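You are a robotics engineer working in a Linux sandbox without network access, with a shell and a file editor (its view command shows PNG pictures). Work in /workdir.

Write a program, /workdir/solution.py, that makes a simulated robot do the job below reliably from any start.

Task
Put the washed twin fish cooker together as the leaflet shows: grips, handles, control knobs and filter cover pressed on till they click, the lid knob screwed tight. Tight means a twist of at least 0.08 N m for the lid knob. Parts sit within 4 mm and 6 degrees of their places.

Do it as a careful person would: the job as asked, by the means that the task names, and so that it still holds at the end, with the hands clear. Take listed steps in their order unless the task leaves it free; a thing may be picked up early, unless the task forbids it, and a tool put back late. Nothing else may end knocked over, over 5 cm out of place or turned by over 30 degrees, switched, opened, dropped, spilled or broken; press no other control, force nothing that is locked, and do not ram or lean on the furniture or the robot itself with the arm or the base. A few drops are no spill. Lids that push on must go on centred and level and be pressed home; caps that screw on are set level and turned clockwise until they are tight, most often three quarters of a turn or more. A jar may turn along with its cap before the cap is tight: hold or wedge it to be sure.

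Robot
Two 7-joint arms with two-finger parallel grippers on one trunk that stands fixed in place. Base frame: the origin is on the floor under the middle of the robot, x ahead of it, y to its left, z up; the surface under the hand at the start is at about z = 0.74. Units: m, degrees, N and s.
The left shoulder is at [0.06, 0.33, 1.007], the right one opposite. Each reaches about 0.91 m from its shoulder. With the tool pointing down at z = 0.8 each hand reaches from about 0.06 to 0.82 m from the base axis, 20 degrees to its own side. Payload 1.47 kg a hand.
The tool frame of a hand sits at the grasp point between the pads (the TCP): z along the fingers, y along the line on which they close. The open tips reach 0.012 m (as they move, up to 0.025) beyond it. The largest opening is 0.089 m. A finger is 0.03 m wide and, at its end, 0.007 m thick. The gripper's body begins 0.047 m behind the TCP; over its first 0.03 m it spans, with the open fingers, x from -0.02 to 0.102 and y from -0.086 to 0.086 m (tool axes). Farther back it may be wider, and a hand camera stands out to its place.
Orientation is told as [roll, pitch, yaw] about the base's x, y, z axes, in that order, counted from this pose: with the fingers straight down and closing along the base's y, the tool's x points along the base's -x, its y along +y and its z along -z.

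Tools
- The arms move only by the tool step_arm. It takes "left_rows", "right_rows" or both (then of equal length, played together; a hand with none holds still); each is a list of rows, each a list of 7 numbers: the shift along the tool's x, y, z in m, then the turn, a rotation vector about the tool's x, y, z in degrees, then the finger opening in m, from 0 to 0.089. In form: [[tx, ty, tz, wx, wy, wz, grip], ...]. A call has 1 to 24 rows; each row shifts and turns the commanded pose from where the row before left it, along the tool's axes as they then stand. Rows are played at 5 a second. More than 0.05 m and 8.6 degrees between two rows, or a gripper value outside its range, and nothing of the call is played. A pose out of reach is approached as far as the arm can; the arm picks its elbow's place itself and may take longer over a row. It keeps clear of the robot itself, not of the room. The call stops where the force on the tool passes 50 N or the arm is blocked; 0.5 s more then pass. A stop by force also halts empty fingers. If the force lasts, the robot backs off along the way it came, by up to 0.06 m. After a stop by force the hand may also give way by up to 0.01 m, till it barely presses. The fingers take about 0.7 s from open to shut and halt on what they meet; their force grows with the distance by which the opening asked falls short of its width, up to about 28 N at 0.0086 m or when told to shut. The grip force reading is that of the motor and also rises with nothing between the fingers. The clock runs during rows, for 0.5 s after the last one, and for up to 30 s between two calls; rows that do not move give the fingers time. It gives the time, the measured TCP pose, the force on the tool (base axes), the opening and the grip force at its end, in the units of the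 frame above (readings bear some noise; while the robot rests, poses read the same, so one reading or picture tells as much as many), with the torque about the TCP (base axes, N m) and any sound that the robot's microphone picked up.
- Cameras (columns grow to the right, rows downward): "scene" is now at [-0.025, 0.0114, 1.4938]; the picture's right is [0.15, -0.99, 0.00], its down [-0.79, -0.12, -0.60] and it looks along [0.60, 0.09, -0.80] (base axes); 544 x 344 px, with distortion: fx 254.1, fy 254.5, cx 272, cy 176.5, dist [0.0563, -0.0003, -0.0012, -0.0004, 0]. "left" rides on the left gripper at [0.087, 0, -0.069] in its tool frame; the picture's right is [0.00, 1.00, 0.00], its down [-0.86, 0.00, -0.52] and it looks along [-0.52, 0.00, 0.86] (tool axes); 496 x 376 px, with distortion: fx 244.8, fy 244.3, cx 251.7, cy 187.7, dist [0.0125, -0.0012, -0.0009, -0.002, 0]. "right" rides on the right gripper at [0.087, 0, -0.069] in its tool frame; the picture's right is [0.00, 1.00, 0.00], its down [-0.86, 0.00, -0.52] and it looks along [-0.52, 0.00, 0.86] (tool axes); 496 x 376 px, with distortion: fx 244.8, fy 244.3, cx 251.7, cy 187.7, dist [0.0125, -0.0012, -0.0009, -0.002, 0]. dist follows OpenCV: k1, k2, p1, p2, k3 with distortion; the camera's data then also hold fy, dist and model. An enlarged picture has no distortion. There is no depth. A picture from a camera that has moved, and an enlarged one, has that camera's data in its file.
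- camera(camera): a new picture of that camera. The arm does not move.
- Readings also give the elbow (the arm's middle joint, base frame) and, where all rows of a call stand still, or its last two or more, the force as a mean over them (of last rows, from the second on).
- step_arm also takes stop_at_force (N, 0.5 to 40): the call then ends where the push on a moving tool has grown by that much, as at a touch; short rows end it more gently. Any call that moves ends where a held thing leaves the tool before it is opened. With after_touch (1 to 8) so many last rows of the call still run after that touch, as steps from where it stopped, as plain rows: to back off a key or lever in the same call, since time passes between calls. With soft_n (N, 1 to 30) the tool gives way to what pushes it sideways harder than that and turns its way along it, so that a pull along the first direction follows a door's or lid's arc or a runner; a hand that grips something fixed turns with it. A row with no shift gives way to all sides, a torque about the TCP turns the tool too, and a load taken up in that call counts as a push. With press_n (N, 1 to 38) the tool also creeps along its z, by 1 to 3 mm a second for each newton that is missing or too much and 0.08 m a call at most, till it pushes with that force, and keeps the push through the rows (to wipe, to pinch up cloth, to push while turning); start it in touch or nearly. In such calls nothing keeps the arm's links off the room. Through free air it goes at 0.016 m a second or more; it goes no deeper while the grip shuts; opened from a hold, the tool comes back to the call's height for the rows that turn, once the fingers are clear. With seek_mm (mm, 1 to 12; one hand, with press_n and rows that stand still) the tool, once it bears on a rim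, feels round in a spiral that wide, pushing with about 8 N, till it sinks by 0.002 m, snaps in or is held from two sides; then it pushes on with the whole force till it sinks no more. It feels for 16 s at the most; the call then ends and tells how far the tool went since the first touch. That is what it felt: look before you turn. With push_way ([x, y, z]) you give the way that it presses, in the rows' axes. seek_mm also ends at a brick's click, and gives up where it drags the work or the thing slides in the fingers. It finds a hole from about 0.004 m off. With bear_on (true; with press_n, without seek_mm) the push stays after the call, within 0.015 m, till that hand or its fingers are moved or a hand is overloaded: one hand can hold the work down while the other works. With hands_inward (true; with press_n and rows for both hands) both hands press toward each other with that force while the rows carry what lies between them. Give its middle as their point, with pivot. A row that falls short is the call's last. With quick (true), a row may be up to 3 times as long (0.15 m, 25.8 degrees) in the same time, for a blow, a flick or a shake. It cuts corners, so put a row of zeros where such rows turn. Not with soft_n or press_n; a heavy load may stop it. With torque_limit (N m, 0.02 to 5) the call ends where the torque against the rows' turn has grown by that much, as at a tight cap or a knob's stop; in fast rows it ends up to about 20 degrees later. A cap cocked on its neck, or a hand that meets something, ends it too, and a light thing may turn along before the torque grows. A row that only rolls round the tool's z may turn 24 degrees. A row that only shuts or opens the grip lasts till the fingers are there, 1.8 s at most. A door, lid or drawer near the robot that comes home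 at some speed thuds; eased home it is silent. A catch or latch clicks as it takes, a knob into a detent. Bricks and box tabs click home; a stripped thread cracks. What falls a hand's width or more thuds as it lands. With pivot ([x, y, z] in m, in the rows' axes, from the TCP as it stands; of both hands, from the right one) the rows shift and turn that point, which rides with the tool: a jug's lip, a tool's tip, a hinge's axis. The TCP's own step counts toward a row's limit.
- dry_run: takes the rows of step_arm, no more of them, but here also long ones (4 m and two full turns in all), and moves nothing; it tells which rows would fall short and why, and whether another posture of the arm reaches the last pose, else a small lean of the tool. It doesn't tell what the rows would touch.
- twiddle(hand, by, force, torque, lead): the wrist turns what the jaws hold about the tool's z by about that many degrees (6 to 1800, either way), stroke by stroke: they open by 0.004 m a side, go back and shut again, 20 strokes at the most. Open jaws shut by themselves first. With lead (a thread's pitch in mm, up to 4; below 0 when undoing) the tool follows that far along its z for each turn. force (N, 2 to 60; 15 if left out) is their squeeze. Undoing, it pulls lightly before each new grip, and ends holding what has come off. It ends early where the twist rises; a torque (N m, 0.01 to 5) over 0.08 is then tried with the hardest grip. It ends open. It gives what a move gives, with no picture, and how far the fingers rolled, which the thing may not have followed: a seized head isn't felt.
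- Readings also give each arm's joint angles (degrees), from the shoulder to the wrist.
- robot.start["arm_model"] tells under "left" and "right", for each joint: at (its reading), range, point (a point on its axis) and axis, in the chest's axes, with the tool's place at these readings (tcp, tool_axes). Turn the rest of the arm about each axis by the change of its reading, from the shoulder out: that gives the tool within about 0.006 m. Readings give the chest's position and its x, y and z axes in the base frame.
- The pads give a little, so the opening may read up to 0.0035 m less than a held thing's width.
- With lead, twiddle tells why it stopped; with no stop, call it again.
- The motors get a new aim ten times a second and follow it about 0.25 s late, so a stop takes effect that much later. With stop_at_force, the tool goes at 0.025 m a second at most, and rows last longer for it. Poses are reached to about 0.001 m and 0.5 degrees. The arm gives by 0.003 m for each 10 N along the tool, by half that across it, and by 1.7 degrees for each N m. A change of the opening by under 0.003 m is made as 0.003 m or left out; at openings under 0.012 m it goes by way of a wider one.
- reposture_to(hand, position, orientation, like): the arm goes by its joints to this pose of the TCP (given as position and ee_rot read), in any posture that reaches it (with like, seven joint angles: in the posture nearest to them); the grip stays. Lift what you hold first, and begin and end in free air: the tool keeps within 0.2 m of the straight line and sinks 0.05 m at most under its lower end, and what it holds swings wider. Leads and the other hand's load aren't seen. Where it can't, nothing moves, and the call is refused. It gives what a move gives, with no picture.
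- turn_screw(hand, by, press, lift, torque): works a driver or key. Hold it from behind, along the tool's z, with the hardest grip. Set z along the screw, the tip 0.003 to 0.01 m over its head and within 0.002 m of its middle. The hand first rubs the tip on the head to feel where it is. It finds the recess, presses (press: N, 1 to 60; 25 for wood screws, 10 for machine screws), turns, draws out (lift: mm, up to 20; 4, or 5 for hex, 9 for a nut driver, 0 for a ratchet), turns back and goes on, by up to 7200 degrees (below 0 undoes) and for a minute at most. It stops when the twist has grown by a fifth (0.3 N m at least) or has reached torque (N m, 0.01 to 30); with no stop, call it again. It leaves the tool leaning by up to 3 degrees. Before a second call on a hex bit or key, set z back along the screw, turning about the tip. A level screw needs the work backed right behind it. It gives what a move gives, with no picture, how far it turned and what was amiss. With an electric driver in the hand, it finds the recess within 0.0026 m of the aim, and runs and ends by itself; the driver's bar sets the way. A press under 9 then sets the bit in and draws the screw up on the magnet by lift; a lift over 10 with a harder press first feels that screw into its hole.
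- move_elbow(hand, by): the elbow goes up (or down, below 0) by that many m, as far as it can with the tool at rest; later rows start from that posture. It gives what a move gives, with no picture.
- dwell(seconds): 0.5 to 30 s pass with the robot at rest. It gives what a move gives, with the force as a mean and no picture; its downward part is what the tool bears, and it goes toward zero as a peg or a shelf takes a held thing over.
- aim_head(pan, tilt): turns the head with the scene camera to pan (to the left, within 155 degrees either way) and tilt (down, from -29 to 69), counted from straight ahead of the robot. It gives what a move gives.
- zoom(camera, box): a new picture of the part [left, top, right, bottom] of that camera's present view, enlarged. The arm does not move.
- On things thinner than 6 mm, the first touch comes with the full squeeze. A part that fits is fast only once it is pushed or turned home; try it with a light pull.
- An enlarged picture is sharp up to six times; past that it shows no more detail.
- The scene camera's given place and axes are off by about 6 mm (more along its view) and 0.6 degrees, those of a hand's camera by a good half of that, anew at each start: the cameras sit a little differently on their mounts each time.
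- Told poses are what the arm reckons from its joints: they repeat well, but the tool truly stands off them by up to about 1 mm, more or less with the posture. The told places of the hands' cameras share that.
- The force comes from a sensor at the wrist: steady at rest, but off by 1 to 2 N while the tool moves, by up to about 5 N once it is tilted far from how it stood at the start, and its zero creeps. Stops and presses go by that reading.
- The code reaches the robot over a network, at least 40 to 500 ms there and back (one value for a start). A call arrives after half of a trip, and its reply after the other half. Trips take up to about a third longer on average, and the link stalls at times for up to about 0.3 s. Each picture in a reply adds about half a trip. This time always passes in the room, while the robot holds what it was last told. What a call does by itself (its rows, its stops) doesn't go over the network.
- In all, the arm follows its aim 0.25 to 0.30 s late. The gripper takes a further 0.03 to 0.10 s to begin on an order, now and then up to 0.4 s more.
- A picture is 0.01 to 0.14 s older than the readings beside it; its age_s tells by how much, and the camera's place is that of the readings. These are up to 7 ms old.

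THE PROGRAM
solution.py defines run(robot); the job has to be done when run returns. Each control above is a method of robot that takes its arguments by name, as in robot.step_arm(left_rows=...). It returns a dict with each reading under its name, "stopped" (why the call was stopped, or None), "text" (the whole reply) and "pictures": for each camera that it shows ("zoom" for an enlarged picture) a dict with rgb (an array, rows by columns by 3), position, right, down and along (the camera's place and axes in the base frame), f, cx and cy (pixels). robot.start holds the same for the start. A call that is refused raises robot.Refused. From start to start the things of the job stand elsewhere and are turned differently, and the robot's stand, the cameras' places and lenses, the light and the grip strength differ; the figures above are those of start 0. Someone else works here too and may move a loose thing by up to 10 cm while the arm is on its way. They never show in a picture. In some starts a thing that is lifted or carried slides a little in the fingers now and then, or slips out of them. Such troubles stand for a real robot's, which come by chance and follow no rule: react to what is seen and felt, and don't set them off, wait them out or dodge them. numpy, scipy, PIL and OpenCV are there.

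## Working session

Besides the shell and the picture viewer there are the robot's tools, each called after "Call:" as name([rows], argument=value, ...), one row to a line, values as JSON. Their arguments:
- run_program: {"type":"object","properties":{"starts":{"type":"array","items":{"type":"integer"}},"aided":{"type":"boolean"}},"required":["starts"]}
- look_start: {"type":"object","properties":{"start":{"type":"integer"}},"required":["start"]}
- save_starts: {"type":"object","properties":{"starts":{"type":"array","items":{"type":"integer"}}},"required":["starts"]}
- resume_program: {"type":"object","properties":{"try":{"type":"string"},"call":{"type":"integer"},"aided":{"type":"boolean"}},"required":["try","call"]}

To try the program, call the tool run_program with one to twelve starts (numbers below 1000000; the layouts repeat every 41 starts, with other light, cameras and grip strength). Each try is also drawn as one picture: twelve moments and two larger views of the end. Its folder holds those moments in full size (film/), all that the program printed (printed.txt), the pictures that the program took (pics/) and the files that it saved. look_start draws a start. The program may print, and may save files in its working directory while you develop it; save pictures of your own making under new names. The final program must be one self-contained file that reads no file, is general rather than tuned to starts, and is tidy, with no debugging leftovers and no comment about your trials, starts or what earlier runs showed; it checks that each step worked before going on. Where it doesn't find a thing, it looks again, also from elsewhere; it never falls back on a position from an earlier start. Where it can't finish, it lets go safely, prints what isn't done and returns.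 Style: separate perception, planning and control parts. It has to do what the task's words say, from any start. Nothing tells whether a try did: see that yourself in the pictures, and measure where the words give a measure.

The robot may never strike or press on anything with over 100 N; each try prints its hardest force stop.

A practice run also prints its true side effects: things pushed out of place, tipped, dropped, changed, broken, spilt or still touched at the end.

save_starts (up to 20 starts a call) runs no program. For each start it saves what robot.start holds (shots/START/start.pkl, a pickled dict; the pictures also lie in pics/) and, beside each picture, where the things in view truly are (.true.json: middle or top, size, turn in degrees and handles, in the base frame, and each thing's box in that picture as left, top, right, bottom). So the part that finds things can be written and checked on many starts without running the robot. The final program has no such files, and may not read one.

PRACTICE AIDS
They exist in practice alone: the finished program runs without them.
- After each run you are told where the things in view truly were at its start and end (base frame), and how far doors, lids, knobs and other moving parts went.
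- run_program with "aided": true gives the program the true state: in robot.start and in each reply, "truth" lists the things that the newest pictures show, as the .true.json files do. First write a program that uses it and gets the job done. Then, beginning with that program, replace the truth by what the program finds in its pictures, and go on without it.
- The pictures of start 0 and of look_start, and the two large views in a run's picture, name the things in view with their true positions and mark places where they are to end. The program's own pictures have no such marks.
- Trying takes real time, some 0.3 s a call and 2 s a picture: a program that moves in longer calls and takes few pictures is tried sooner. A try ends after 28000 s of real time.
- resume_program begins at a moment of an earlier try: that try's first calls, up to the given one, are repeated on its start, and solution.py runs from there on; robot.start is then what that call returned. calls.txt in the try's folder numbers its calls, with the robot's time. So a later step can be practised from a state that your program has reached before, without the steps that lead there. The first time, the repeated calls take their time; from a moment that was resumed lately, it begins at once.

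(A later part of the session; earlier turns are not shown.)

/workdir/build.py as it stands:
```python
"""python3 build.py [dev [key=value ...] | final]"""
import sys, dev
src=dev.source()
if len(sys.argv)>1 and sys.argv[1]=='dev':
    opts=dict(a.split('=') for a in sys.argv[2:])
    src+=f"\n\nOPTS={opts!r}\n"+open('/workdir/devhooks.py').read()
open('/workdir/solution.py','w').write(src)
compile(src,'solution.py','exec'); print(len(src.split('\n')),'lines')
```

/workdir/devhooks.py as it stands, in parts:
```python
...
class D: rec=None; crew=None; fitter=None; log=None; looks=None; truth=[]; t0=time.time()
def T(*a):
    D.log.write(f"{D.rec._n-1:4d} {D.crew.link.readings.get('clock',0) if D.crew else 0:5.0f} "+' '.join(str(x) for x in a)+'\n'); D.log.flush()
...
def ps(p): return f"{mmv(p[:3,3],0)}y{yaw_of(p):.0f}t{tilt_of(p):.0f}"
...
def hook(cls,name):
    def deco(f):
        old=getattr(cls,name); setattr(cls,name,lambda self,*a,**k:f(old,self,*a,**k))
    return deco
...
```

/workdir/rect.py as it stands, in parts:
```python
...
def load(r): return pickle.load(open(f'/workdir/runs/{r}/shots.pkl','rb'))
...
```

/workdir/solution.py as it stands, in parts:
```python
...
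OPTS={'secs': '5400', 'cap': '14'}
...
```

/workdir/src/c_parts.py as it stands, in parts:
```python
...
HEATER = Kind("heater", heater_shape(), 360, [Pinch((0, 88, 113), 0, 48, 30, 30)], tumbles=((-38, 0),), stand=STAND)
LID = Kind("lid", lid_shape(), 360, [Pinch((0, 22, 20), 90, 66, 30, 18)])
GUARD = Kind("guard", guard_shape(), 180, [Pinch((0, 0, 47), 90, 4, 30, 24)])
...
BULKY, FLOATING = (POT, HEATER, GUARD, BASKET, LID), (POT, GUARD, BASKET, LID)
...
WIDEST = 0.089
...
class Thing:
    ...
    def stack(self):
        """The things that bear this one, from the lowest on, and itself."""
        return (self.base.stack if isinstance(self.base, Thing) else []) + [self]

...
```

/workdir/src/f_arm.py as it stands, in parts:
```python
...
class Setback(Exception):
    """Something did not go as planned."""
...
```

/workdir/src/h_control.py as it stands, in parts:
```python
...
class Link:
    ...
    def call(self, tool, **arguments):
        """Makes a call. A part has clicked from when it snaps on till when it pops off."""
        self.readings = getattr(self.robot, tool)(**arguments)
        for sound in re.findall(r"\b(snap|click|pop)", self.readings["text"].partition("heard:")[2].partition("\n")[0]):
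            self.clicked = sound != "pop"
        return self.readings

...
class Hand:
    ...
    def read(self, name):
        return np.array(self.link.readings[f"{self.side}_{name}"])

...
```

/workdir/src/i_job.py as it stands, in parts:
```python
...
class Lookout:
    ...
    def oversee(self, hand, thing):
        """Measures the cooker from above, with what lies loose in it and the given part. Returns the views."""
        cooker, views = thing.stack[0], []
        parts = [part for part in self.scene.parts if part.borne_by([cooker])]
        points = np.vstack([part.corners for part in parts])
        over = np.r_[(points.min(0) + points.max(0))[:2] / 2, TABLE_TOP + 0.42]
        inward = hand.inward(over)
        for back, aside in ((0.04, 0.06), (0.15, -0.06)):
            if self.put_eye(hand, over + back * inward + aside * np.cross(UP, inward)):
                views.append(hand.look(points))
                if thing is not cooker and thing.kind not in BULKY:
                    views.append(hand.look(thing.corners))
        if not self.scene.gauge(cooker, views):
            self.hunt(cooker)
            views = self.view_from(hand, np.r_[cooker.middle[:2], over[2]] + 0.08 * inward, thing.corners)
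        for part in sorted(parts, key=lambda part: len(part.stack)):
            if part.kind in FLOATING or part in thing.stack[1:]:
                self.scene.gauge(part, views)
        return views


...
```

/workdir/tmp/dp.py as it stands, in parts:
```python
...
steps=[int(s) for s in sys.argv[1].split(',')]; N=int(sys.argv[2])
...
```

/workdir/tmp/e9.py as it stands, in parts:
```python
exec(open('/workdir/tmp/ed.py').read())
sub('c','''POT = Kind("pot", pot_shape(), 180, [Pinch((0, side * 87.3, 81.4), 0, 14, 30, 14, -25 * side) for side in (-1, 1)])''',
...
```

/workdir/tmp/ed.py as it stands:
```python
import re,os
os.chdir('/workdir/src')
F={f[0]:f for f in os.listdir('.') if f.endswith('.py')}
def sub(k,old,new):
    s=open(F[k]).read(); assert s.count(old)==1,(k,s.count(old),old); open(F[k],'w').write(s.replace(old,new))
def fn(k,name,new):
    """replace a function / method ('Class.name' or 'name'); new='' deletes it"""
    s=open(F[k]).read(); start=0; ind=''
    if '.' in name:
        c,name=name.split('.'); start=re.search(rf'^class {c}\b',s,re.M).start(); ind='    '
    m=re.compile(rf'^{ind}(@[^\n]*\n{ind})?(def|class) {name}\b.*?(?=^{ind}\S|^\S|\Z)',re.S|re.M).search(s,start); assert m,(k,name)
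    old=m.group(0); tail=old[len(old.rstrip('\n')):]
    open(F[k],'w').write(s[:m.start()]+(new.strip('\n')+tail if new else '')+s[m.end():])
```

```bash
cd /workdir; cat > tmp/e10.py <<'EOF'
exec(open('/workdir/tmp/ed.py').read())
sub('i','''        for part in sorted(parts, key=lambda part: len(part.stack)):
            if part.kind in FLOATING or part in thing.stack[1:]:
''','''        covered = any(part.kind is LID for part in parts)
        for part in sorted(parts, key=lambda part: len(part.stack)):
            if part in thing.stack[1:] or (part.kind in FLOATING and not (covered and part.kind is GUARD)):
''')
EOF
python tmp/e10.py
cat >> devhooks.py <<'EOF'
if 'stress' in OPTS:
    D.count=None; D.rng=None
    @hook(Hand,'hold')
    def _(old,self,thing):
        old(self,thing); D.count=None
        if D.rng is None: D.rng=np.random.default_rng(int(abs(self.link.robot.start['left_position'][0])*1e4)+int(OPTS.get('seed',0)))
        if thing and thing.kind is not HEATER and D.rng.random()<float(OPTS['stress']): D.count=int(D.rng.integers(6,34))
    @hook(Hand,'play')
    def _(old,self,steps,**o):
        if D.count is None or not self.load or o or len(steps)<4: return old(self,steps,**o)
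        if D.count>len(steps)-2: D.count-=len(steps)-2; return old(self,steps,**o)
        k=D.count; D.count=None; w=min(self.width+0.012,WIDEST)
        rows=[[*map(float,s),float(self.opening if i<k else w)] for i,s in enumerate(steps[:k+2])]
        T('STRESS',self.load.kind.name,ps(self.load.pose))
        self.link.call('step_arm',**{f'{self.side}_rows':rows}); old(self,[np.zeros(6)])
        raise Setback('stress: the held thing left the tool')
EOF
python build.py dev secs=7200 cap=30 stress=0.15; cat /tmp/bash_jobs.1000/0feb5b882dda/stdout; cat /tmp/bash_jobs.1000/0feb5b882dda/rc; cat tmp/dp.py; cat tmp/all.sh
```

```text
2982 lines
['ls+l', 'l']
"""python dp.py steps(comma) samples RUN.. : drop the part at places along its routes, and plan on from there"""
import plantest as PT
from plantest import *
steps=[int(s) for s in sys.argv[1].split(',')]; N=int(sys.argv[2])
for r in sys.argv[3:]:
    R,H,S,P=surveyed(r); mounted=[]; rng=np.random.default_rng(int(r[-2:])); out=[]
    for k,step in enumerate(STEPS[:max(steps)+1]):
        if k not in steps:
            base=[t for t in S.all(HOUSING)+mounted if t.kind is step.base][step.which]
            th=min((t for t in S.all(step.part) if t not in mounted),key=lambda t:np.linalg.norm(t.middle-H[0].arm.shoulder))
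            th.attach(base); th.offset=th.seat=pose(np.array(step.seat)*MM); mounted.append(th); continue
        mounted.append(None); mounted.pop(); keep=mounted[:] or [Thing(WALL,np.eye(4))]; mounted=keep
        SK.clear(); play(H,S,P,[step],mounted); th=mounted[-1]; base,seat=th.base,th.seat
        poses=[t@rt.load[1] for _,legs,rt,_ in SK if legs for t in legs[1].tools]
        for i in range(N if poses else 0):
            mounted.remove(th); th.attach(None); sp=S.space(th)
            p=th.kind.at_rest(poses[int(rng.integers(len(poses)))]); p=about(p[:3,3],turn(UP,rng.normal()*12))@shifted(p,(*rng.normal(size=2)*0.015,0))
            c=[th.grounded(shifted(p,(*s,0)),MAT_TOP+1e-4) for d in np.arange(0,0.3,0.005) for s in circle(d,count=16)]
            c=np.array(c)[sp.clearance(c,th.boxes,0.005)>-0.0004]
            th.pose=c[0]
            if S.mat_depths(th.corners).max()<0: th.pose=th.grounded(th.pose,TABLE_TOP)
            at=ps(th.pose); pickle.dump(th.pose,open(f'/tmp/dp_{r[-2:]}_{k}_{i}.pkl','wb'))
            for h in H: h._p=h.home; h._q=h.arm.solve(h.home)[0][0]; h._w=WIDEST
            others=[t for t in S.all(step.part) if t is not th and t not in mounted]
            res=play(H,S,P,[step],mounted+others)[0]; mounted.append(th)
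            if 'FAIL' in res or 'NOROUTE' in res: out.append(f'{k}.{i} {at} {res}')
    print(r[-2:],out,flush=True)
#!/bin/bash
cd /workdir/tmp
printf '%s\n' 029_start41 029_start42 029_start43 031_start44 029_start45 031_start46 030_start47 031_start48 031_start49 031_start50 031_start51 031_start52 031_start53 030_start54 031_start55 031_start56 030_start57 030_start58 031_start59 031_start60 | OMP_NUM_THREADS=1 OPENBLAS_NUM_THREADS=1 xargs -P 2 -n 2 python "$@" | sortcat: /tmp/bash_jobs.1000/0feb5b882dda/rc: No such file or directory
```

Call:
run_program(starts=[135,136,137,138,139,140,141,142,164,165,166,167], aided=true)

```text
start 135: the program ran to its end; ended at 2144 s after 1067 calls; force stops 0; side effects: none; picture: runs/038_start135/film.png
truly, at the start (base frame, m): fish cooker housing middle [0.606, 0.153, 0.802], turned -85.0 degrees; enamel oil pot middle [0.534, 0.769, 0.798], turned 103.0 degrees; heater unit middle [0.537, 0.457, 0.817], turned -88.0 degrees; element guard middle [0.565, -0.423, 0.778], turned 127.0 degrees; small fry basket middle [0.327, -0.162, 0.795], turned 1.0 degrees; small fry basket middle [0.332, -0.382, 0.795], turned 1.0 degrees; drip cup middle [0.342, 0.561, 0.768], turned 86.0 degrees; fish cooker lid middle [0.525, -0.165, 0.763], turned 1.0 degrees; grease filter middle [0.74, -0.23, 0.752], turned 0.0 degrees; charcoal filter middle [0.74, -0.3, 0.752], turned 0.0 degrees; red heat knob middle [0.313, 0.742, 0.756], turned 10.0 degrees; white timer knob middle [0.35, 0.649, 0.756], turned -74.0 degrees; basket handle middle [0.713, -0.113, 0.757], turned 0.0 degrees; side grip middle [0.38, 0.48, 0.76], turned 178.0 degrees; basket handle middle [0.767, -0.113, 0.757], turned 0.0 degrees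; side grip middle [0.353, 0.354, 0.76], turned 134.0 degrees
truly, at the end (base frame, m): fish cooker housing middle [0.603, 0.153, 0.802], turned -86.0 degrees; enamel oil pot middle [0.575, 0.158, 0.818], turned 94.0 degrees; heater unit middle [0.62, 0.16, 0.841], turned -86.0 degrees; element guard middle [0.572, 0.156, 0.816], turned 94.0 degrees; small fry basket middle [0.544, 0.207, 0.836], turned -86.0 degrees; small fry basket middle [0.553, 0.101, 0.836], turned -86.0 degrees; drip cup middle [0.657, 0.022, 0.824], turned -85.0 degrees; fish cooker lid middle [0.525, -0.165, 0.763], turned 1.0 degrees; grease filter middle [0.741, -0.23, 0.752], turned 0.0 degrees; charcoal filter middle [0.741, -0.3, 0.752], turned 0.0 degrees; red heat knob middle [0.704, 0.204, 0.909], turned -87.0 degrees; white timer knob middle [0.709, 0.128, 0.909], turned -86.0 degrees; basket handle middle [0.43, 0.2, 0.881], turned -86.0 degrees; side grip middle [0.566, 0.015, 0.842], turned 94.0 degrees; basket handle middle [0.661, -0.134, 0.749], turned -179.0 degrees; side grip middle [0.546, 0.295, 0.842], turned -86.0 degrees
Stopped: no hand can take the handle where it lies. Not mounted: handle, lid, grease filter, charcoal filter, lid knob, filter cover
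real 3301s ['1:stress: the held thing left the tool', '5:the left hand was stopped in row 22 (left hand): t', '9:stress: the held thing left the tool', '11:the right hand was stopped in row 8 (right hand): ', '11:the fingers missed the handle', '11:the fingers missed the handle', '11:no hand can take the handle where it lies', '11:no hand can take the handle where it lies']

start 136: the program ran to its end; ended at 1843 s after 1016 calls; force stops 0; side effects: none; picture: runs/038_start136/film.png
truly, at the start (base frame, m): fish cooker housing middle [0.544, 0.203, 0.802], turned -92.0 degrees; enamel oil pot middle [0.564, 0.793, 0.798], turned 159.0 degrees; heater unit middle [0.488, 0.5, 0.817], turned -90.0 degrees; element guard middle [0.53, -0.336, 0.778], turned 87.0 degrees; small fry basket middle [0.28, -0.104, 0.795], turned 0.0 degrees; small fry basket middle [0.28, -0.324, 0.795], turned 0.0 degrees; drip cup middle [0.221, 0.563, 0.764], turned -12.0 degrees; fish cooker lid middle [0.477, -0.111, 0.763], turned 0.0 degrees; grease filter middle [0.714, -0.182, 0.752], turned -71.0 degrees; charcoal filter middle [0.69, -0.258, 0.752], turned 3.0 degrees; red heat knob middle [0.29, 0.847, 0.756], turned 114.0 degrees; white timer knob middle [0.364, 0.767, 0.756], turned 33.0 degrees; basket handle middle [0.653, -0.073, 0.757], turned 3.0 degrees; side grip middle [0.34, 0.556, 0.76], turned 8.0 degrees; basket handle middle [0.707, -0.07, 0.757], turned 3.0 degrees; side grip middle [0.273, 0.396, 0.759], turned 46.0 degrees
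truly, at the end (base frame, m): fish cooker housing middle [0.543, 0.202, 0.802], turned -92.0 degrees; enamel oil pot middle [0.516, 0.209, 0.818], turned 88.0 degrees; heater unit middle [0.562, 0.209, 0.841], turned -92.0 degrees; element guard middle [0.513, 0.209, 0.816], turned -92.0 degrees; small fry basket middle [0.486, 0.157, 0.836], turned -92.0 degrees; small fry basket middle [0.488, 0.263, 0.836], turned -92.0 degrees; drip cup middle [0.582, 0.065, 0.824], turned 88.0 degrees; fish cooker lid middle [0.515, 0.209, 0.876], turned -92.0 degrees; red heat knob middle [0.65, 0.244, 0.909], turned -93.0 degrees; white timer knob middle [0.647, 0.168, 0.909], turned -90.0 degrees; basket handle middle [0.374, 0.267, 0.881], turned -92.0 degrees; side grip middle [0.492, 0.069, 0.842], turned -92.0 degrees; basket handle middle [0.373, 0.16, 0.881], turned -92.0 degrees; side grip middle [0.5, 0.349, 0.842], turned 89.0 degrees; filter cover middle [0.537, 0.209, 0.889], turned 88.0 degrees; lid knob middle [0.473, 0.211, 0.886], turned 138.0 degrees
real 2794s ['5:stress: the held thing left the tool', '7:stress: the held thing left the tool', '8:stress: the held thing left the tool', '8:stress: the held thing left the tool', '13:stress: the held thing left the tool', '14:stress: the held thing left the tool']

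start 137: the program ran to its end; ended at 1718 s after 856 calls; force stops 0; side effects: none; picture: runs/038_start137/film.png
truly, at the start (base frame, m): fish cooker housing middle [0.594, 0.26, 0.802], turned -88.0 degrees; enamel oil pot middle [0.61, 0.841, 0.798], turned -103.0 degrees; heater unit middle [0.538, 0.55, 0.817], turned -90.0 degrees; element guard middle [0.53, -0.356, 0.778], turned -132.0 degrees; small fry basket middle [0.333, -0.052, 0.795], turned -1.0 degrees; small fry basket middle [0.331, -0.272, 0.795], turned -1.0 degrees; drip cup middle [0.361, 0.712, 0.768], turned 35.0 degrees; fish cooker lid middle [0.53, -0.061, 0.763], turned -1.0 degrees; grease filter middle [0.746, -0.132, 0.752], turned 2.0 degrees; charcoal filter middle [0.749, -0.202, 0.752], turned 2.0 degrees; red heat knob middle [0.281, 0.89, 0.753], turned -72.0 degrees; white timer knob middle [0.32, 0.781, 0.756], turned 78.0 degrees; basket handle middle [0.715, -0.016, 0.757], turned 2.0 degrees; side grip middle [0.315, 0.458, 0.76], turned 82.0 degrees; basket handle middle [0.769, -0.014, 0.757], turned 2.0 degrees; side grip middle [0.394, 0.488, 0.76], turned 2.0 degrees
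truly, at the end (base frame, m): fish cooker housing middle [0.593, 0.26, 0.802], turned -88.0 degrees; enamel oil pot middle [0.566, 0.266, 0.818], turned -88.0 degrees; heater unit middle [0.611, 0.267, 0.841], turned -88.0 degrees; element guard middle [0.561, 0.265, 0.816], turned -88.0 degrees; small fry basket middle [0.535, 0.316, 0.836], turned -88.0 degrees; small fry basket middle [0.539, 0.211, 0.836], turned -88.0 degrees; drip cup middle [0.641, 0.126, 0.824], turned -88.0 degrees; fish cooker lid middle [0.567, 0.265, 0.876], turned -88.0 degrees; red heat knob middle [0.696, 0.308, 0.909], turned -89.0 degrees; white timer knob middle [0.699, 0.233, 0.909], turned -86.0 degrees; basket handle middle [0.421, 0.311, 0.881], turned -88.0 degrees; side grip middle [0.54, 0.404, 0.842], turned -88.0 degrees; basket handle middle [0.425, 0.207, 0.881], turned -88.0 degrees; side grip middle [0.551, 0.124, 0.842], turned -88.0 degrees; filter cover middle [0.589, 0.265, 0.889], turned 92.0 degrees; lid knob middle [0.525, 0.263, 0.886], turned 125.0 degrees
real 2672s ['9:stress: the held thing left the tool', '16:the right hand was stopped in row 15 (right hand):']

start 138: the program ran to its end; ended at 1612 s after 857 calls; force stops 0; side effects: none; picture: runs/038_start138/film.png
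truly, at the start (base frame, m): fish cooker housing middle [0.573, 0.275, 0.802], turned -91.0 degrees; enamel oil pot middle [0.482, 0.826, 0.798], turned 4.0 degrees; heater unit middle [0.508, 0.588, 0.817], turned -86.0 degrees; element guard middle [0.514, -0.278, 0.778], turned -15.0 degrees; small fry basket middle [0.281, -0.028, 0.795], turned -14.0 degrees; small fry basket middle [0.289, -0.268, 0.795], turned 0.0 degrees; drip cup middle [0.262, 0.722, 0.768], turned -75.0 degrees; fish cooker lid middle [0.486, -0.055, 0.763], turned 0.0 degrees; grease filter middle [0.69, -0.13, 0.752], turned 0.0 degrees; charcoal filter middle [0.69, -0.2, 0.752], turned 0.0 degrees; red heat knob middle [0.324, 0.866, 0.756], turned -71.0 degrees; white timer knob middle [0.29, 0.784, 0.756], turned -83.0 degrees; basket handle middle [0.663, -0.013, 0.757], turned 0.0 degrees; side grip middle [0.264, 0.417, 0.752], turned 55.0 degrees; basket handle middle [0.717, -0.013, 0.757], turned 0.0 degrees; side grip middle [0.287, 0.59, 0.76], turned -139.0 degrees
truly, at the end (base frame, m): fish cooker housing middle [0.571, 0.276, 0.802], turned -91.0 degrees; enamel oil pot middle [0.544, 0.282, 0.818], turned -91.0 degrees; heater unit middle [0.589, 0.279, 0.841], turned -90.0 degrees; element guard middle [0.54, 0.281, 0.816], turned 90.0 degrees; small fry basket middle [0.517, 0.334, 0.836], turned -92.0 degrees; small fry basket middle [0.515, 0.23, 0.836], turned -91.0 degrees; drip cup middle [0.614, 0.141, 0.824], turned 89.0 degrees; fish cooker lid middle [0.545, 0.283, 0.876], turned -91.0 degrees; red heat knob middle [0.676, 0.317, 0.909], turned -90.0 degrees; white timer knob middle [0.675, 0.241, 0.909], turned -91.0 degrees; basket handle middle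 [0.403, 0.337, 0.881], turned -91.0 degrees; side grip middle [0.526, 0.422, 0.842], turned 89.0 degrees; basket handle middle [0.401, 0.231, 0.881], turned -91.0 degrees; side grip middle [0.523, 0.142, 0.842], turned 89.0 degrees; filter cover middle [0.567, 0.283, 0.889], turned 89.0 degrees; lid knob middle [0.503, 0.284, 0.886], turned -92.0 degrees
real 2611s ['9:stress: the held thing left the tool', '12:stress: the held thing left the tool', '14:stress: the held thing left the tool']

start 139: the program ran to its end; ended at 2504 s after 1289 calls; force stops 0; side effects: none; picture: runs/038_start139/film.png
truly, at the start (base frame, m): fish cooker housing middle [0.644, 0.246, 0.802], turned -87.0 degrees; enamel oil pot middle [0.525, 0.751, 0.798], turned 178.0 degrees; heater unit middle [0.572, 0.543, 0.817], turned -92.0 degrees; element guard middle [0.565, -0.283, 0.778], turned -89.0 degrees; small fry basket middle [0.339, -0.048, 0.795], turned 0.0 degrees; small fry basket middle [0.339, -0.268, 0.795], turned 0.0 degrees; drip cup middle [0.336, 0.668, 0.768], turned 160.0 degrees; fish cooker lid middle [0.536, -0.055, 0.763], turned 0.0 degrees; grease filter middle [0.744, -0.125, 0.752], turned 3.0 degrees; charcoal filter middle [0.721, -0.365, 0.752], turned -134.0 degrees; red heat knob middle [0.312, 0.892, 0.756], turned -23.0 degrees; white timer knob middle [0.3, 0.803, 0.754], turned 66.0 degrees; basket handle middle [0.711, -0.009, 0.757], turned 3.0 degrees; side grip middle [0.314, 0.364, 0.752], turned 76.0 degrees; basket handle middle [0.765, -0.007, 0.757], turned 3.0 degrees; side grip middle [0.388, 0.444, 0.759], turned 156.0 degrees
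truly, at the end (base frame, m): fish cooker housing middle [0.642, 0.251, 0.802], turned -88.0 degrees; enamel oil pot middle [0.616, 0.256, 0.818], turned 92.0 degrees; heater unit middle [0.66, 0.257, 0.841], turned -88.0 degrees; element guard middle [0.409, 0.09, 0.807], turned -91.0 degrees; small fry basket middle [0.358, -0.072, 0.795], turned -1.0 degrees; small fry basket middle [0.339, -0.268, 0.795], turned 0.0 degrees; drip cup middle [0.689, 0.118, 0.824], turned -88.0 degrees; fish cooker lid middle [0.536, -0.055, 0.763], turned 0.0 degrees; grease filter middle [0.744, -0.125, 0.752], turned 3.0 degrees; charcoal filter middle [0.721, -0.365, 0.752], turned -134.0 degrees; red heat knob middle [0.746, 0.298, 0.909], turned -89.0 degrees; white timer knob middle [0.748, 0.222, 0.909], turned -87.0 degrees; basket handle middle [0.711, -0.009, 0.757], turned 3.0 degrees; side grip middle [0.591, 0.395, 0.842], turned -88.0 degrees; basket handle middle [0.765, -0.007, 0.757], turned 3.0 degrees; side grip middle [0.599, 0.115, 0.842], turned 92.0 degrees
Stopped: no hand can take the guard where it lies. Not mounted: guard, basket, basket, handle, handle, lid, grease filter, charcoal filter, lid knob, filter cover
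real 4104s ['2:the left hand was stopped in row 15 (left hand): t', '2:the side grip has slipped', "2:the side grip doesn't go in", "2:the side grip doesn't go in", '2:stress: the held thing left the tool', '3:the left hand was stopped in row 3 (left hand): th', '5:stress: the held thing left the tool', '6:stress: the held thing left the tool']

start 140: the program ran to its end; ended at 1694 s after 919 calls; force stops 0; side effects: none; picture: runs/038_start140/film.png
truly, at the start (base frame, m): fish cooker housing middle [0.609, 0.171, 0.802], turned -92.0 degrees; enamel oil pot middle [0.514, 0.706, 0.798], turned 1.0 degrees; heater unit middle [0.527, 0.466, 0.817], turned -89.0 degrees; element guard middle [0.531, -0.374, 0.778], turned 11.0 degrees; small fry basket middle [0.339, -0.148, 0.795], turned 0.0 degrees; small fry basket middle [0.339, -0.368, 0.795], turned 0.0 degrees; drip cup middle [0.323, 0.554, 0.768], turned -168.0 degrees; fish cooker lid middle [0.536, -0.155, 0.763], turned 0.0 degrees; grease filter middle [0.737, -0.236, 0.752], turned -1.0 degrees; charcoal filter middle [0.736, -0.306, 0.752], turned -1.0 degrees; red heat knob middle [0.354, 0.7, 0.756], turned -73.0 degrees; white timer knob middle [0.284, 0.7, 0.756], turned 2.0 degrees; basket handle middle [0.706, -0.086, 0.757], turned 167.0 degrees; side grip middle [0.376, 0.281, 0.752], turned 79.0 degrees; basket handle middle [0.766, -0.119, 0.757], turned -1.0 degrees; side grip middle [0.299, 0.418, 0.76], turned -177.0 degrees
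truly, at the end (base frame, m): fish cooker housing middle [0.609, 0.171, 0.802], turned -92.0 degrees; enamel oil pot middle [0.582, 0.178, 0.818], turned -92.0 degrees; heater unit middle [0.628, 0.175, 0.841], turned -92.0 degrees; drip cup middle [0.647, 0.033, 0.824], turned 88.0 degrees; fish cooker lid middle [0.582, 0.177, 0.876], turned -92.0 degrees; grease filter middle [0.604, 0.175, 0.876], turned 88.0 degrees; charcoal filter middle [0.57, -0.016, 0.749], turned -60.0 degrees; red heat knob middle [0.716, 0.21, 0.909], turned -92.0 degrees; white timer knob middle [0.713, 0.134, 0.909], turned -92.0 degrees; basket handle middle [0.442, 0.235, 0.881], turned -92.0 degrees; side grip middle [0.557, 0.038, 0.842], turned -92.0 degrees; basket handle middle [0.437, 0.128, 0.881], turned -92.0 degrees; side grip middle [0.567, 0.318, 0.842], turned -92.0 degrees; filter cover middle [0.772, -0.443, 0.754], turned 90.0 degrees; lid knob middle [0.703, -0.484, 0.762], turned -127.0 degrees; long white board middle [0.461, 0.59, 0.775], turned -89.0 degrees
Stopped: no hand can take the charcoal filter where it lies. Not mounted: charcoal filter, lid knob, filter cover
real 2554s ['1:stress: the held thing left the tool', '9:the left hand was stopped in row 7 (left hand): th', '14:stress: the held thing left the tool', '14:no hand can take the charcoal filter where it lies', '14:no hand can take the charcoal filter where it lies', '14:no hand can take the charcoal filter where it lies', '14:no hand can take the charcoal filter where it lies', '14:no hand can take the charcoal filter where it lies']

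start 141: the program ran to its end; ended at 1511 s after 738 calls; force stops 0; side effects: none; picture: runs/038_start141/film.png
truly, at the start (base frame, m): fish cooker housing middle [0.561, 0.254, 0.802], turned -170.0 degrees; enamel oil pot middle [0.519, 0.847, 0.798], turned 7.0 degrees; heater unit middle [0.475, 0.569, 0.817], turned -90.0 degrees; element guard middle [0.52, -0.373, 0.778], turned 122.0 degrees; small fry basket middle [0.28, -0.059, 0.795], turned 0.0 degrees; small fry basket middle [0.281, -0.279, 0.795], turned 0.0 degrees; drip cup middle [0.301, 0.668, 0.768], turned -52.0 degrees; fish cooker lid middle [0.477, -0.065, 0.763], turned 0.0 degrees; grease filter middle [0.69, -0.13, 0.752], turned 0.0 degrees; charcoal filter middle [0.69, -0.2, 0.752], turned 0.0 degrees; red heat knob middle [0.327, 0.855, 0.756], turned 41.0 degrees; white timer knob middle [0.26, 0.774, 0.756], turned -117.0 degrees; basket handle middle [0.663, -0.013, 0.757], turned 0.0 degrees; side grip middle [0.316, 0.557, 0.76], turned -10.0 degrees; basket handle middle [0.717, -0.013, 0.757], turned 0.0 degrees; side grip middle [0.279, 0.436, 0.756], turned -162.0 degrees
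truly, at the end (base frame, m): fish cooker housing middle [0.561, 0.254, 0.802], turned -170.0 degrees; enamel oil pot middle [0.561, 0.282, 0.818], turned 9.0 degrees; heater unit middle [0.57, 0.237, 0.841], turned -171.0 degrees; small fry basket middle [0.609, 0.317, 0.836], turned -170.0 degrees; small fry basket middle [0.503, 0.301, 0.836], turned -171.0 degrees; drip cup middle [0.434, 0.19, 0.824], turned 9.0 degrees; fish cooker lid middle [0.561, 0.281, 0.876], turned -170.0 degrees; red heat knob middle [0.621, 0.157, 0.909], turned -173.0 degrees; white timer knob middle [0.546, 0.145, 0.909], turned -172.0 degrees; basket handle middle [0.59, 0.43, 0.881], turned -171.0 degrees; side grip middle [0.42, 0.278, 0.842], turned 10.0 degrees; basket handle middle [0.486, 0.413, 0.881], turned -171.0 degrees; side grip middle [0.696, 0.325, 0.842], turned -170.0 degrees; filter cover middle [0.565, 0.26, 0.889], turned -171.0 degrees; lid knob middle [0.554, 0.323, 0.886], turned -161.0 degrees; long white board middle [0.413, 0.694, 0.775], turned -90.0 degrees
real 2391s []

start 142: the program ran to its end; ended at 2515 s after 1247 calls; force stops 1, the hardest at 51 N; side effects: none; picture: runs/038_start142/film.png
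truly, at the start (base frame, m): fish cooker housing middle [0.53, 0.256, 0.802], turned -96.0 degrees; enamel oil pot middle [0.482, 0.829, 0.798], turned -62.0 degrees; heater unit middle [0.489, 0.55, 0.817], turned -90.0 degrees; element guard middle [0.546, -0.406, 0.777], turned 2.0 degrees; small fry basket middle [0.289, -0.048, 0.795], turned 0.0 degrees; small fry basket middle [0.289, -0.268, 0.795], turned 0.0 degrees; drip cup middle [0.269, 0.645, 0.768], turned -21.0 degrees; fish cooker lid middle [0.486, -0.055, 0.763], turned 0.0 degrees; grease filter middle [0.69, -0.13, 0.752], turned 0.0 degrees; charcoal filter middle [0.69, -0.2, 0.752], turned 0.0 degrees; red heat knob middle [0.228, 0.817, 0.753], turned 58.0 degrees; white timer knob middle [0.271, 0.75, 0.756], turned -24.0 degrees; basket handle middle [0.663, -0.013, 0.757], turned 0.0 degrees; side grip middle [0.272, 0.378, 0.752], turned -69.0 degrees; basket handle middle [0.705, 0.104, 0.754], turned -3.0 degrees; side grip middle [0.318, 0.552, 0.76], turned 155.0 degrees
truly, at the end (base frame, m): fish cooker housing middle [0.527, 0.254, 0.802], turned -95.0 degrees; enamel oil pot middle [0.501, 0.263, 0.818], turned -96.0 degrees; heater unit middle [0.546, 0.257, 0.841], turned -95.0 degrees; element guard middle [0.484, 0.26, 0.816], turned 84.0 degrees; small fry basket middle [0.477, 0.318, 0.836], turned -95.0 degrees; small fry basket middle [0.468, 0.212, 0.836], turned -95.0 degrees; drip cup middle [0.557, 0.117, 0.824], turned 85.0 degrees; fish cooker lid middle [0.5, 0.262, 0.876], turned -95.0 degrees; red heat knob middle [0.636, 0.287, 0.909], turned -96.0 degrees; white timer knob middle [0.63, 0.211, 0.909], turned -96.0 degrees; basket handle middle [0.354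, 0.222, 0.881], turned -95.0 degrees; side grip middle [0.493, 0.403, 0.842], turned 85.0 degrees; basket handle middle [0.364, 0.328, 0.881], turned -95.0 degrees; side grip middle [0.468, 0.124, 0.842], turned 85.0 degrees; filter cover middle [0.522, 0.26, 0.889], turned 85.0 degrees; lid knob middle [0.458, 0.266, 0.886], turned -108.0 degrees
real 3415s ['0:stress: the held thing left the tool', '3:the pot met something on its way in', '3:the pot met something on its way in', '3:the left hand was stopped in row 6 (left hand): th', '6:stress: the held thing left the tool', '7:stress: the held thing left the tool', '8:the left hand was stopped in row 12 (left hand): t', '10:stress: the held thing left the tool']

start 164: the program ran to its end; ended at 1884 s after 1039 calls; force stops 0; side effects: none; picture: runs/038_start164/film.png
truly, at the start (base frame, m): fish cooker housing middle [0.631, 0.259, 0.802], turned -82.0 degrees; enamel oil pot middle [0.592, 0.857, 0.798], turned -174.0 degrees; heater unit middle [0.525, 0.561, 0.817], turned -92.0 degrees; element guard middle [0.53, -0.365, 0.778], turned 173.0 degrees; small fry basket middle [0.358, 0.141, 0.787], turned 98.0 degrees; small fry basket middle [0.339, -0.268, 0.795], turned 0.0 degrees; drip cup middle [0.344, 0.645, 0.768], turned -45.0 degrees; fish cooker lid middle [0.536, -0.055, 0.763], turned 0.0 degrees; grease filter middle [0.74, -0.13, 0.752], turned 0.0 degrees; charcoal filter middle [0.74, -0.2, 0.752], turned 0.0 degrees; red heat knob middle [0.285, 0.912, 0.755], turned -131.0 degrees; white timer knob middle [0.327, 0.796, 0.756], turned 178.0 degrees; basket handle middle [0.713, -0.013, 0.757], turned 0.0 degrees; side grip middle [0.332, 0.593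, 0.76], turned -92.0 degrees; basket handle middle [0.767, -0.013, 0.757], turned 0.0 degrees; side grip middle [0.342, 0.493, 0.76], turned -36.0 degrees
truly, at the end (base frame, m): fish cooker housing middle [0.63, 0.259, 0.802], turned -82.0 degrees; enamel oil pot middle [0.602, 0.26, 0.818], turned 98.0 degrees; heater unit middle [0.647, 0.268, 0.841], turned -81.0 degrees; element guard middle [0.598, 0.26, 0.816], turned -82.0 degrees; small fry basket middle [0.567, 0.309, 0.836], turned -81.0 degrees; small fry basket middle [0.581, 0.205, 0.836], turned -80.0 degrees; drip cup middle [0.693, 0.132, 0.824], turned -82.0 degrees; fish cooker lid middle [0.602, 0.26, 0.876], turned -83.0 degrees; red heat knob middle [0.728, 0.319, 0.909], turned -79.0 degrees; white timer knob middle [0.739, 0.244, 0.909], turned -81.0 degrees; basket handle middle [0.454, 0.291, 0.881], turned -81.0 degrees; side grip middle [0.603, 0.119, 0.842], turned 98.0 degrees; basket handle middle [0.469, 0.187, 0.881], turned -81.0 degrees; side grip middle [0.562, 0.396, 0.842], turned 98.0 degrees; filter cover middle [0.623, 0.263, 0.889], turned 97.0 degrees; lid knob middle [0.56, 0.255, 0.886], turned 84.0 degrees
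real 2967s ['0:stress: the held thing left the tool', '5:the left hand was stopped in row 1 (left hand): th', '7:the right hand was stopped in row 7 (right hand): ', '7:the left hand was stopped in row 6 (left hand): th', '14:the right hand was stopped in row 6 (right hand): ']

start 165: the program ran to its end; ended at 2779 s after 1466 calls; force stops 0; side effects: none; picture: runs/038_start165/film.png
truly, at the start (base frame, m): fish cooker housing middle [0.561, 0.213, 0.802], turned 161.0 degrees; enamel oil pot middle [0.47, 0.771, 0.798], turned 102.0 degrees; heater unit middle [0.488, 0.5, 0.817], turned -90.0 degrees; element guard middle [0.462, -0.407, 0.778], turned 116.0 degrees; small fry basket middle [0.275, -0.1, 0.795], turned 0.0 degrees; small fry basket middle [0.276, -0.32, 0.795], turned 0.0 degrees; drip cup middle [0.291, 0.675, 0.768], turned -76.0 degrees; fish cooker lid middle [0.472, -0.106, 0.763], turned 0.0 degrees; grease filter middle [0.691, -0.176, 0.752], turned -3.0 degrees; charcoal filter middle [0.705, -0.256, 0.752], turned 133.0 degrees; red heat knob middle [0.29, 0.861, 0.753], turned 23.0 degrees; white timer knob middle [0.234, 0.783, 0.754], turned 155.0 degrees; basket handle middle [0.67, -0.058, 0.757], turned -3.0 degrees; side grip middle [0.292, 0.543, 0.76], turned -4.0 degrees; basket handle middle [0.721, -0.072, 0.757], turned 176.0 degrees; side grip middle [0.254, 0.429, 0.76], turned -67.0 degrees
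truly, at the end (base frame, m): fish cooker housing middle [0.561, 0.214, 0.802], turned 161.0 degrees; enamel oil pot middle [0.575, 0.238, 0.818], turned -19.0 degrees; heater unit middle [0.559, 0.195, 0.841], turned 161.0 degrees; element guard middle [0.577, 0.241, 0.816], turned 161.0 degrees; small fry basket middle [0.649, 0.044, 0.795], turned 147.0 degrees; small fry basket middle [0.634, 0.247, 0.836], turned 161.0 degrees; drip cup middle [0.419, 0.216, 0.824], turned 161.0 degrees; fish cooker lid middle [0.472, -0.106, 0.763], turned 0.0 degrees; grease filter middle [0.691, -0.176, 0.752], turned -3.0 degrees; charcoal filter middle [0.705, -0.256, 0.752], turned 133.0 degrees; red heat knob middle [0.567, 0.1, 0.909], turned 165.0 degrees; white timer knob middle [0.495, 0.125, 0.909], turned 161.0 degrees; basket handle middle [0.678, -0.06, 0.757], turned -12.0 degrees; side grip middle [0.449, 0.301, 0.842], turned -19.0 degrees; basket handle middle [0.721, -0.072, 0.757], turned 176.0 degrees; side grip middle [0.714, 0.211, 0.842], turned -19.0 degrees
Stopped: no hand can take the basket where it lies. Not mounted: basket, handle, handle, lid, grease filter, charcoal filter, lid knob, filter cover
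real 4529s ['5:stress: the held thing left the tool', '8:stress: the held thing left the tool', "9:the basket can't be found", "9:the basket can't be found", "9:the basket can't be found", "9:the basket can't be found", "9:the basket can't be found", "9:the basket can't be found"]

start 166: the program ran to its end; ended at 1422 s after 828 calls; force stops 0; side effects: none; picture: runs/038_start166/film.png
truly, at the start (base frame, m): fish cooker housing middle [0.62, 0.245, 0.802], turned 168.0 degrees; enamel oil pot middle [0.593, 0.855, 0.798], turned -71.0 degrees; heater unit middle [0.557, 0.576, 0.817], turned -87.0 degrees; element guard middle [0.484, -0.308, 0.778], turned 98.0 degrees; small fry basket middle [0.335, -0.073, 0.795], turned -2.0 degrees; small fry basket middle [0.329, -0.266, 0.795], turned -2.0 degrees; drip cup middle [0.366, 0.684, 0.768], turned -89.0 degrees; fish cooker lid middle [0.532, -0.058, 0.763], turned -2.0 degrees; grease filter middle [0.723, -0.134, 0.752], turned -87.0 degrees; charcoal filter middle [0.751, -0.202, 0.752], turned 2.0 degrees; red heat knob middle [0.419, 0.851, 0.756], turned 22.0 degrees; white timer knob middle [0.355, 0.88, 0.756], turned 80.0 degrees; basket handle middle [0.717, -0.016, 0.757], turned 2.0 degrees; side grip middle [0.331, 0.575, 0.76], turned -37.0 degrees; basket handle middle [0.771, -0.014, 0.757], turned 2.0 degrees; side grip middle [0.299, 0.389, 0.752], turned -173.0 degrees
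truly, at the end (base frame, m): fish cooker housing middle [0.62, 0.245, 0.802], turned 168.0 degrees; enamel oil pot middle [0.633, 0.27, 0.818], turned 167.0 degrees; heater unit middle [0.622, 0.226, 0.841], turned 167.0 degrees; small fry basket middle [0.689, 0.287, 0.836], turned 167.0 degrees; drip cup middle [0.478, 0.232, 0.824], turned 168.0 degrees; fish cooker lid middle [0.632, 0.27, 0.876], turned 167.0 degrees; grease filter middle [0.566, 0.088, 0.749], turned 33.0 degrees; charcoal filter middle [0.751, -0.202, 0.752], turned 2.0 degrees; red heat knob middle [0.64, 0.132, 0.909], turned 169.0 degrees; white timer knob middle [0.566, 0.149, 0.909], turned 160.0 degrees; basket handle middle [0.715, 0.398, 0.881], turned 167.0 degrees; side grip middle [0.499, 0.32, 0.842], turned 168.0 degrees; basket handle middle [0.61, 0.42, 0.881], turned 167.0 degrees; filter cover middle [0.754, -0.28, 0.754], turned 2.0 degrees; lid knob middle [0.692, -0.403, 0.754], turned 25.0 degrees; long white board middle [0.488, 0.698, 0.775], turned -87.0 degrees
Stopped: no hand can take the grease filter where it lies. Not mounted: grease filter, charcoal filter, lid knob, filter cover
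real 2371s ['8:stress: the held thing left the tool', '13:stress: the held thing left the tool', '13:no hand can take the grease filter where it lies', '13:no hand can take the grease filter where it lies', '13:no hand can take the grease filter where it lies', '13:no hand can take the grease filter where it lies', '13:no hand can take the grease filter where it lies', '13:no hand can take the grease filter where it lies']

start 167: the program ran to its end; ended at 1785 s after 816 calls; force stops 0; side effects: none; picture: runs/038_start167/film.png
truly, at the start (base frame, m): fish cooker housing middle [0.56, 0.237, 0.802], turned 91.0 degrees; enamel oil pot middle [0.521, 0.821, 0.798], turned -14.0 degrees; heater unit middle [0.489, 0.55, 0.817], turned -90.0 degrees; element guard middle [0.482, -0.359, 0.778], turned -52.0 degrees; small fry basket middle [0.281, -0.055, 0.795], turned 1.0 degrees; small fry basket middle [0.285, -0.275, 0.795], turned 1.0 degrees; drip cup middle [0.242, 0.68, 0.768], turned -122.0 degrees; fish cooker lid middle [0.478, -0.059, 0.763], turned 1.0 degrees; grease filter middle [0.68, -0.133, 0.752], turned 1.0 degrees; charcoal filter middle [0.727, -0.206, 0.752], turned 87.0 degrees; red heat knob middle [0.228, 0.856, 0.753], turned 21.0 degrees; white timer knob middle [0.28, 0.764, 0.756], turned -51.0 degrees; basket handle middle [0.652, -0.016, 0.757], turned 1.0 degrees; side grip middle [0.347, 0.42, 0.757], turned 176.0 degrees; basket handle middle [0.706, -0.016, 0.757], turned 1.0 degrees; side grip middle [0.261, 0.397, 0.752], turned -65.0 degrees
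truly, at the end (base frame, m): fish cooker housing middle [0.56, 0.237, 0.802], turned 90.0 degrees; enamel oil pot middle [0.587, 0.233, 0.818], turned -89.0 degrees; heater unit middle [0.541, 0.233, 0.841], turned 90.0 degrees; element guard middle [0.593, 0.233, 0.816], turned -90.0 degrees; small fry basket middle [0.616, 0.181, 0.836], turned 90.0 degrees; small fry basket middle [0.616, 0.285, 0.836], turned 90.0 degrees; drip cup middle [0.515, 0.372, 0.824], turned -89.0 degrees; fish cooker lid middle [0.588, 0.233, 0.876], turned 90.0 degrees; red heat knob middle [0.455, 0.194, 0.909], turned 92.0 degrees; white timer knob middle [0.454, 0.27, 0.909], turned 87.0 degrees; basket handle middle [0.73, 0.18, 0.881], turned 90.0 degrees; side grip middle [0.606, 0.372, 0.842], turned 90.0 degrees; basket handle middle [0.729, 0.285, 0.881], turned 90.0 degrees; side grip middle [0.608, 0.092, 0.842], turned -90.0 degrees; filter cover middle [0.566, 0.233, 0.889], turned 90.0 degrees; lid knob middle [0.63, 0.234, 0.886], turned -17.0 degrees
real 2517s ['14:stress: the held thing left the tool']
```

```bash
cd /workdir/tmp; cp -r ../src ../old/src_038; cat /tmp/bash_jobs.1000/0feb5b882dda/stdout | cut -c1-400; python hs.py 038 | sed 's/no hand can take the/NOHAND/g; s/ where it lies//g' | cut -c1-420
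```

```text
['ls+l', 'l']
41 ['4.1 (575 464 748)y-88t0 FAIL no hand can ta(119s)', '4.2 (875 273 740)y-86t0 FAIL no hand can ta']
42 ['4.0 (357 213 740)y-160t0 FAIL no hand can ta(146s)', '4.2 (365 194 740)y-151t0 FAIL no hand can ta(145s)']
43 ['4.0 (409 220 740)y178t0 FAIL no hand can ta(101s)', '4.2 (421 281 740)y167t0 FAIL no hand can ta(110s)', '4.3 (419 262 740)y176t0 FAIL no hand can ta(107s)']
44 ['4.3 (436 417 748)y127t0 FAIL no hand can ta(133s)']
45 ['4.1 (730 254 740)y-19t0 FAIL no hand can ta(130s)']
46 ['4.1 (562 483 748)y-90t0 FAIL no hand can ta(95s)', '4.3 (712 445 748)y-113t0 FAIL no hand can ta(292s)']
47 []
48 ['4.0 (769 371 740)y-74t0 FAIL no hand can ta', '4.3 (755 393 740)y-100t0 FAIL no hand can ta']
49 []
50 ['4.2 (787 335 740)y-75t0 FAIL no hand can ta']
51 ['4.0 (765 170 740)y-175t0 FAIL no hand can ta(129s)']
52 ['4.1 (739 361 740)y-158t0 FAIL no hand can ta(720s)', '4.3 (738 335 740)y-174t0 FAIL no hand can ta(432s)']
53 []
54 []
55 []
56 ['4.2 (566 494 748)y-86t0 FAIL no hand can ta(272s)']
57 ['4.0 (892 253 740)y-83t0 FAIL no hand can ta', '4.3 (818 424 740)y-80t0 FAIL no hand can ta']
58 ['4.0 (367 255 740)y-95t0 FAIL no hand can ta']
59 ['4.1 (398 104 748)y-142t0 FAIL no hand can ta(387s)', '4.2 (393 113 748)y-142t0 FAIL no hand can ta(329s)']
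60 ['4.3 (767 319 740)y-77t0 FAIL no hand can ta']
135 n=11 true whi 2.1mm red 1d | 1@81:DROP 3@231:H2/-1 5@265:DROP 9@481:DROP 11@624:DROP 11@691:the fingers missed the handle 11@864:NOHAND handle
136 n=17 true b1 2.6mm whi 2d | 5@236:DROP 7@399:DROP 8@464:DROP 8@508:DROP 13@721:DROP 14@809:DROP
137 n=17 true h1 2.7mm whi 2d | 9@360:DROP 16@772:DROP
138 n=17 true heat 2.8mm heat 1d | 9@311:DROP 12@438:DROP 14@596:DROP
139 n=7 true cup 1.9mm red 1d | 2@130:DROP 2@134:the side grip has slipped 2@271:the side grip doesn't go in 2@286:H2/-0 2@460:DROP 3@587:DROP 5@693:DROP 6@805:DROP 7@906:DROP 7@966:NOHAND guard
140 n=14 true b2 2.8mm cup 0d | 1@88:DROP 9@408:DROP 14@680:DROP 14@710:NOHAND charcoal filter
141 n=17 true cover 371.4mm cover 10d | 
142 n=17 true guard 12.7mm pot 1d | 0@56:DROP 3@227:the pot met something on its way in 3@288:the left hand was stopped in row 6 (left hand): the force on 3@350:H4/1 6@437:DROP 7@538:DROP 8@609:DROP 10@721:DROP 16@1163:DROP
164 n=17 true h1 3.2mm red 3d | 0@60:DROP 5@279:DROP 7@410:DROP 7@456:DROP 14@820:DROP
165 n=9 true gr2 279.5mm red 4d | 5@234:DROP 8@441:DROP 9@622:the basket can't be found 9@1182:the fingers missed the basket 9@1241:the basket can't be found 9@1327:the left arm can't swing there: it found no way there; nothi 9@1463:NOHAND basket
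166 n=13 true b2 2.5mm whi 8d | 8@304:DROP 13@587:DROP 13@617:NOHAND grease filter
167 n=17 true cover 345.9mm cover 90d | 14@585:DROP
```

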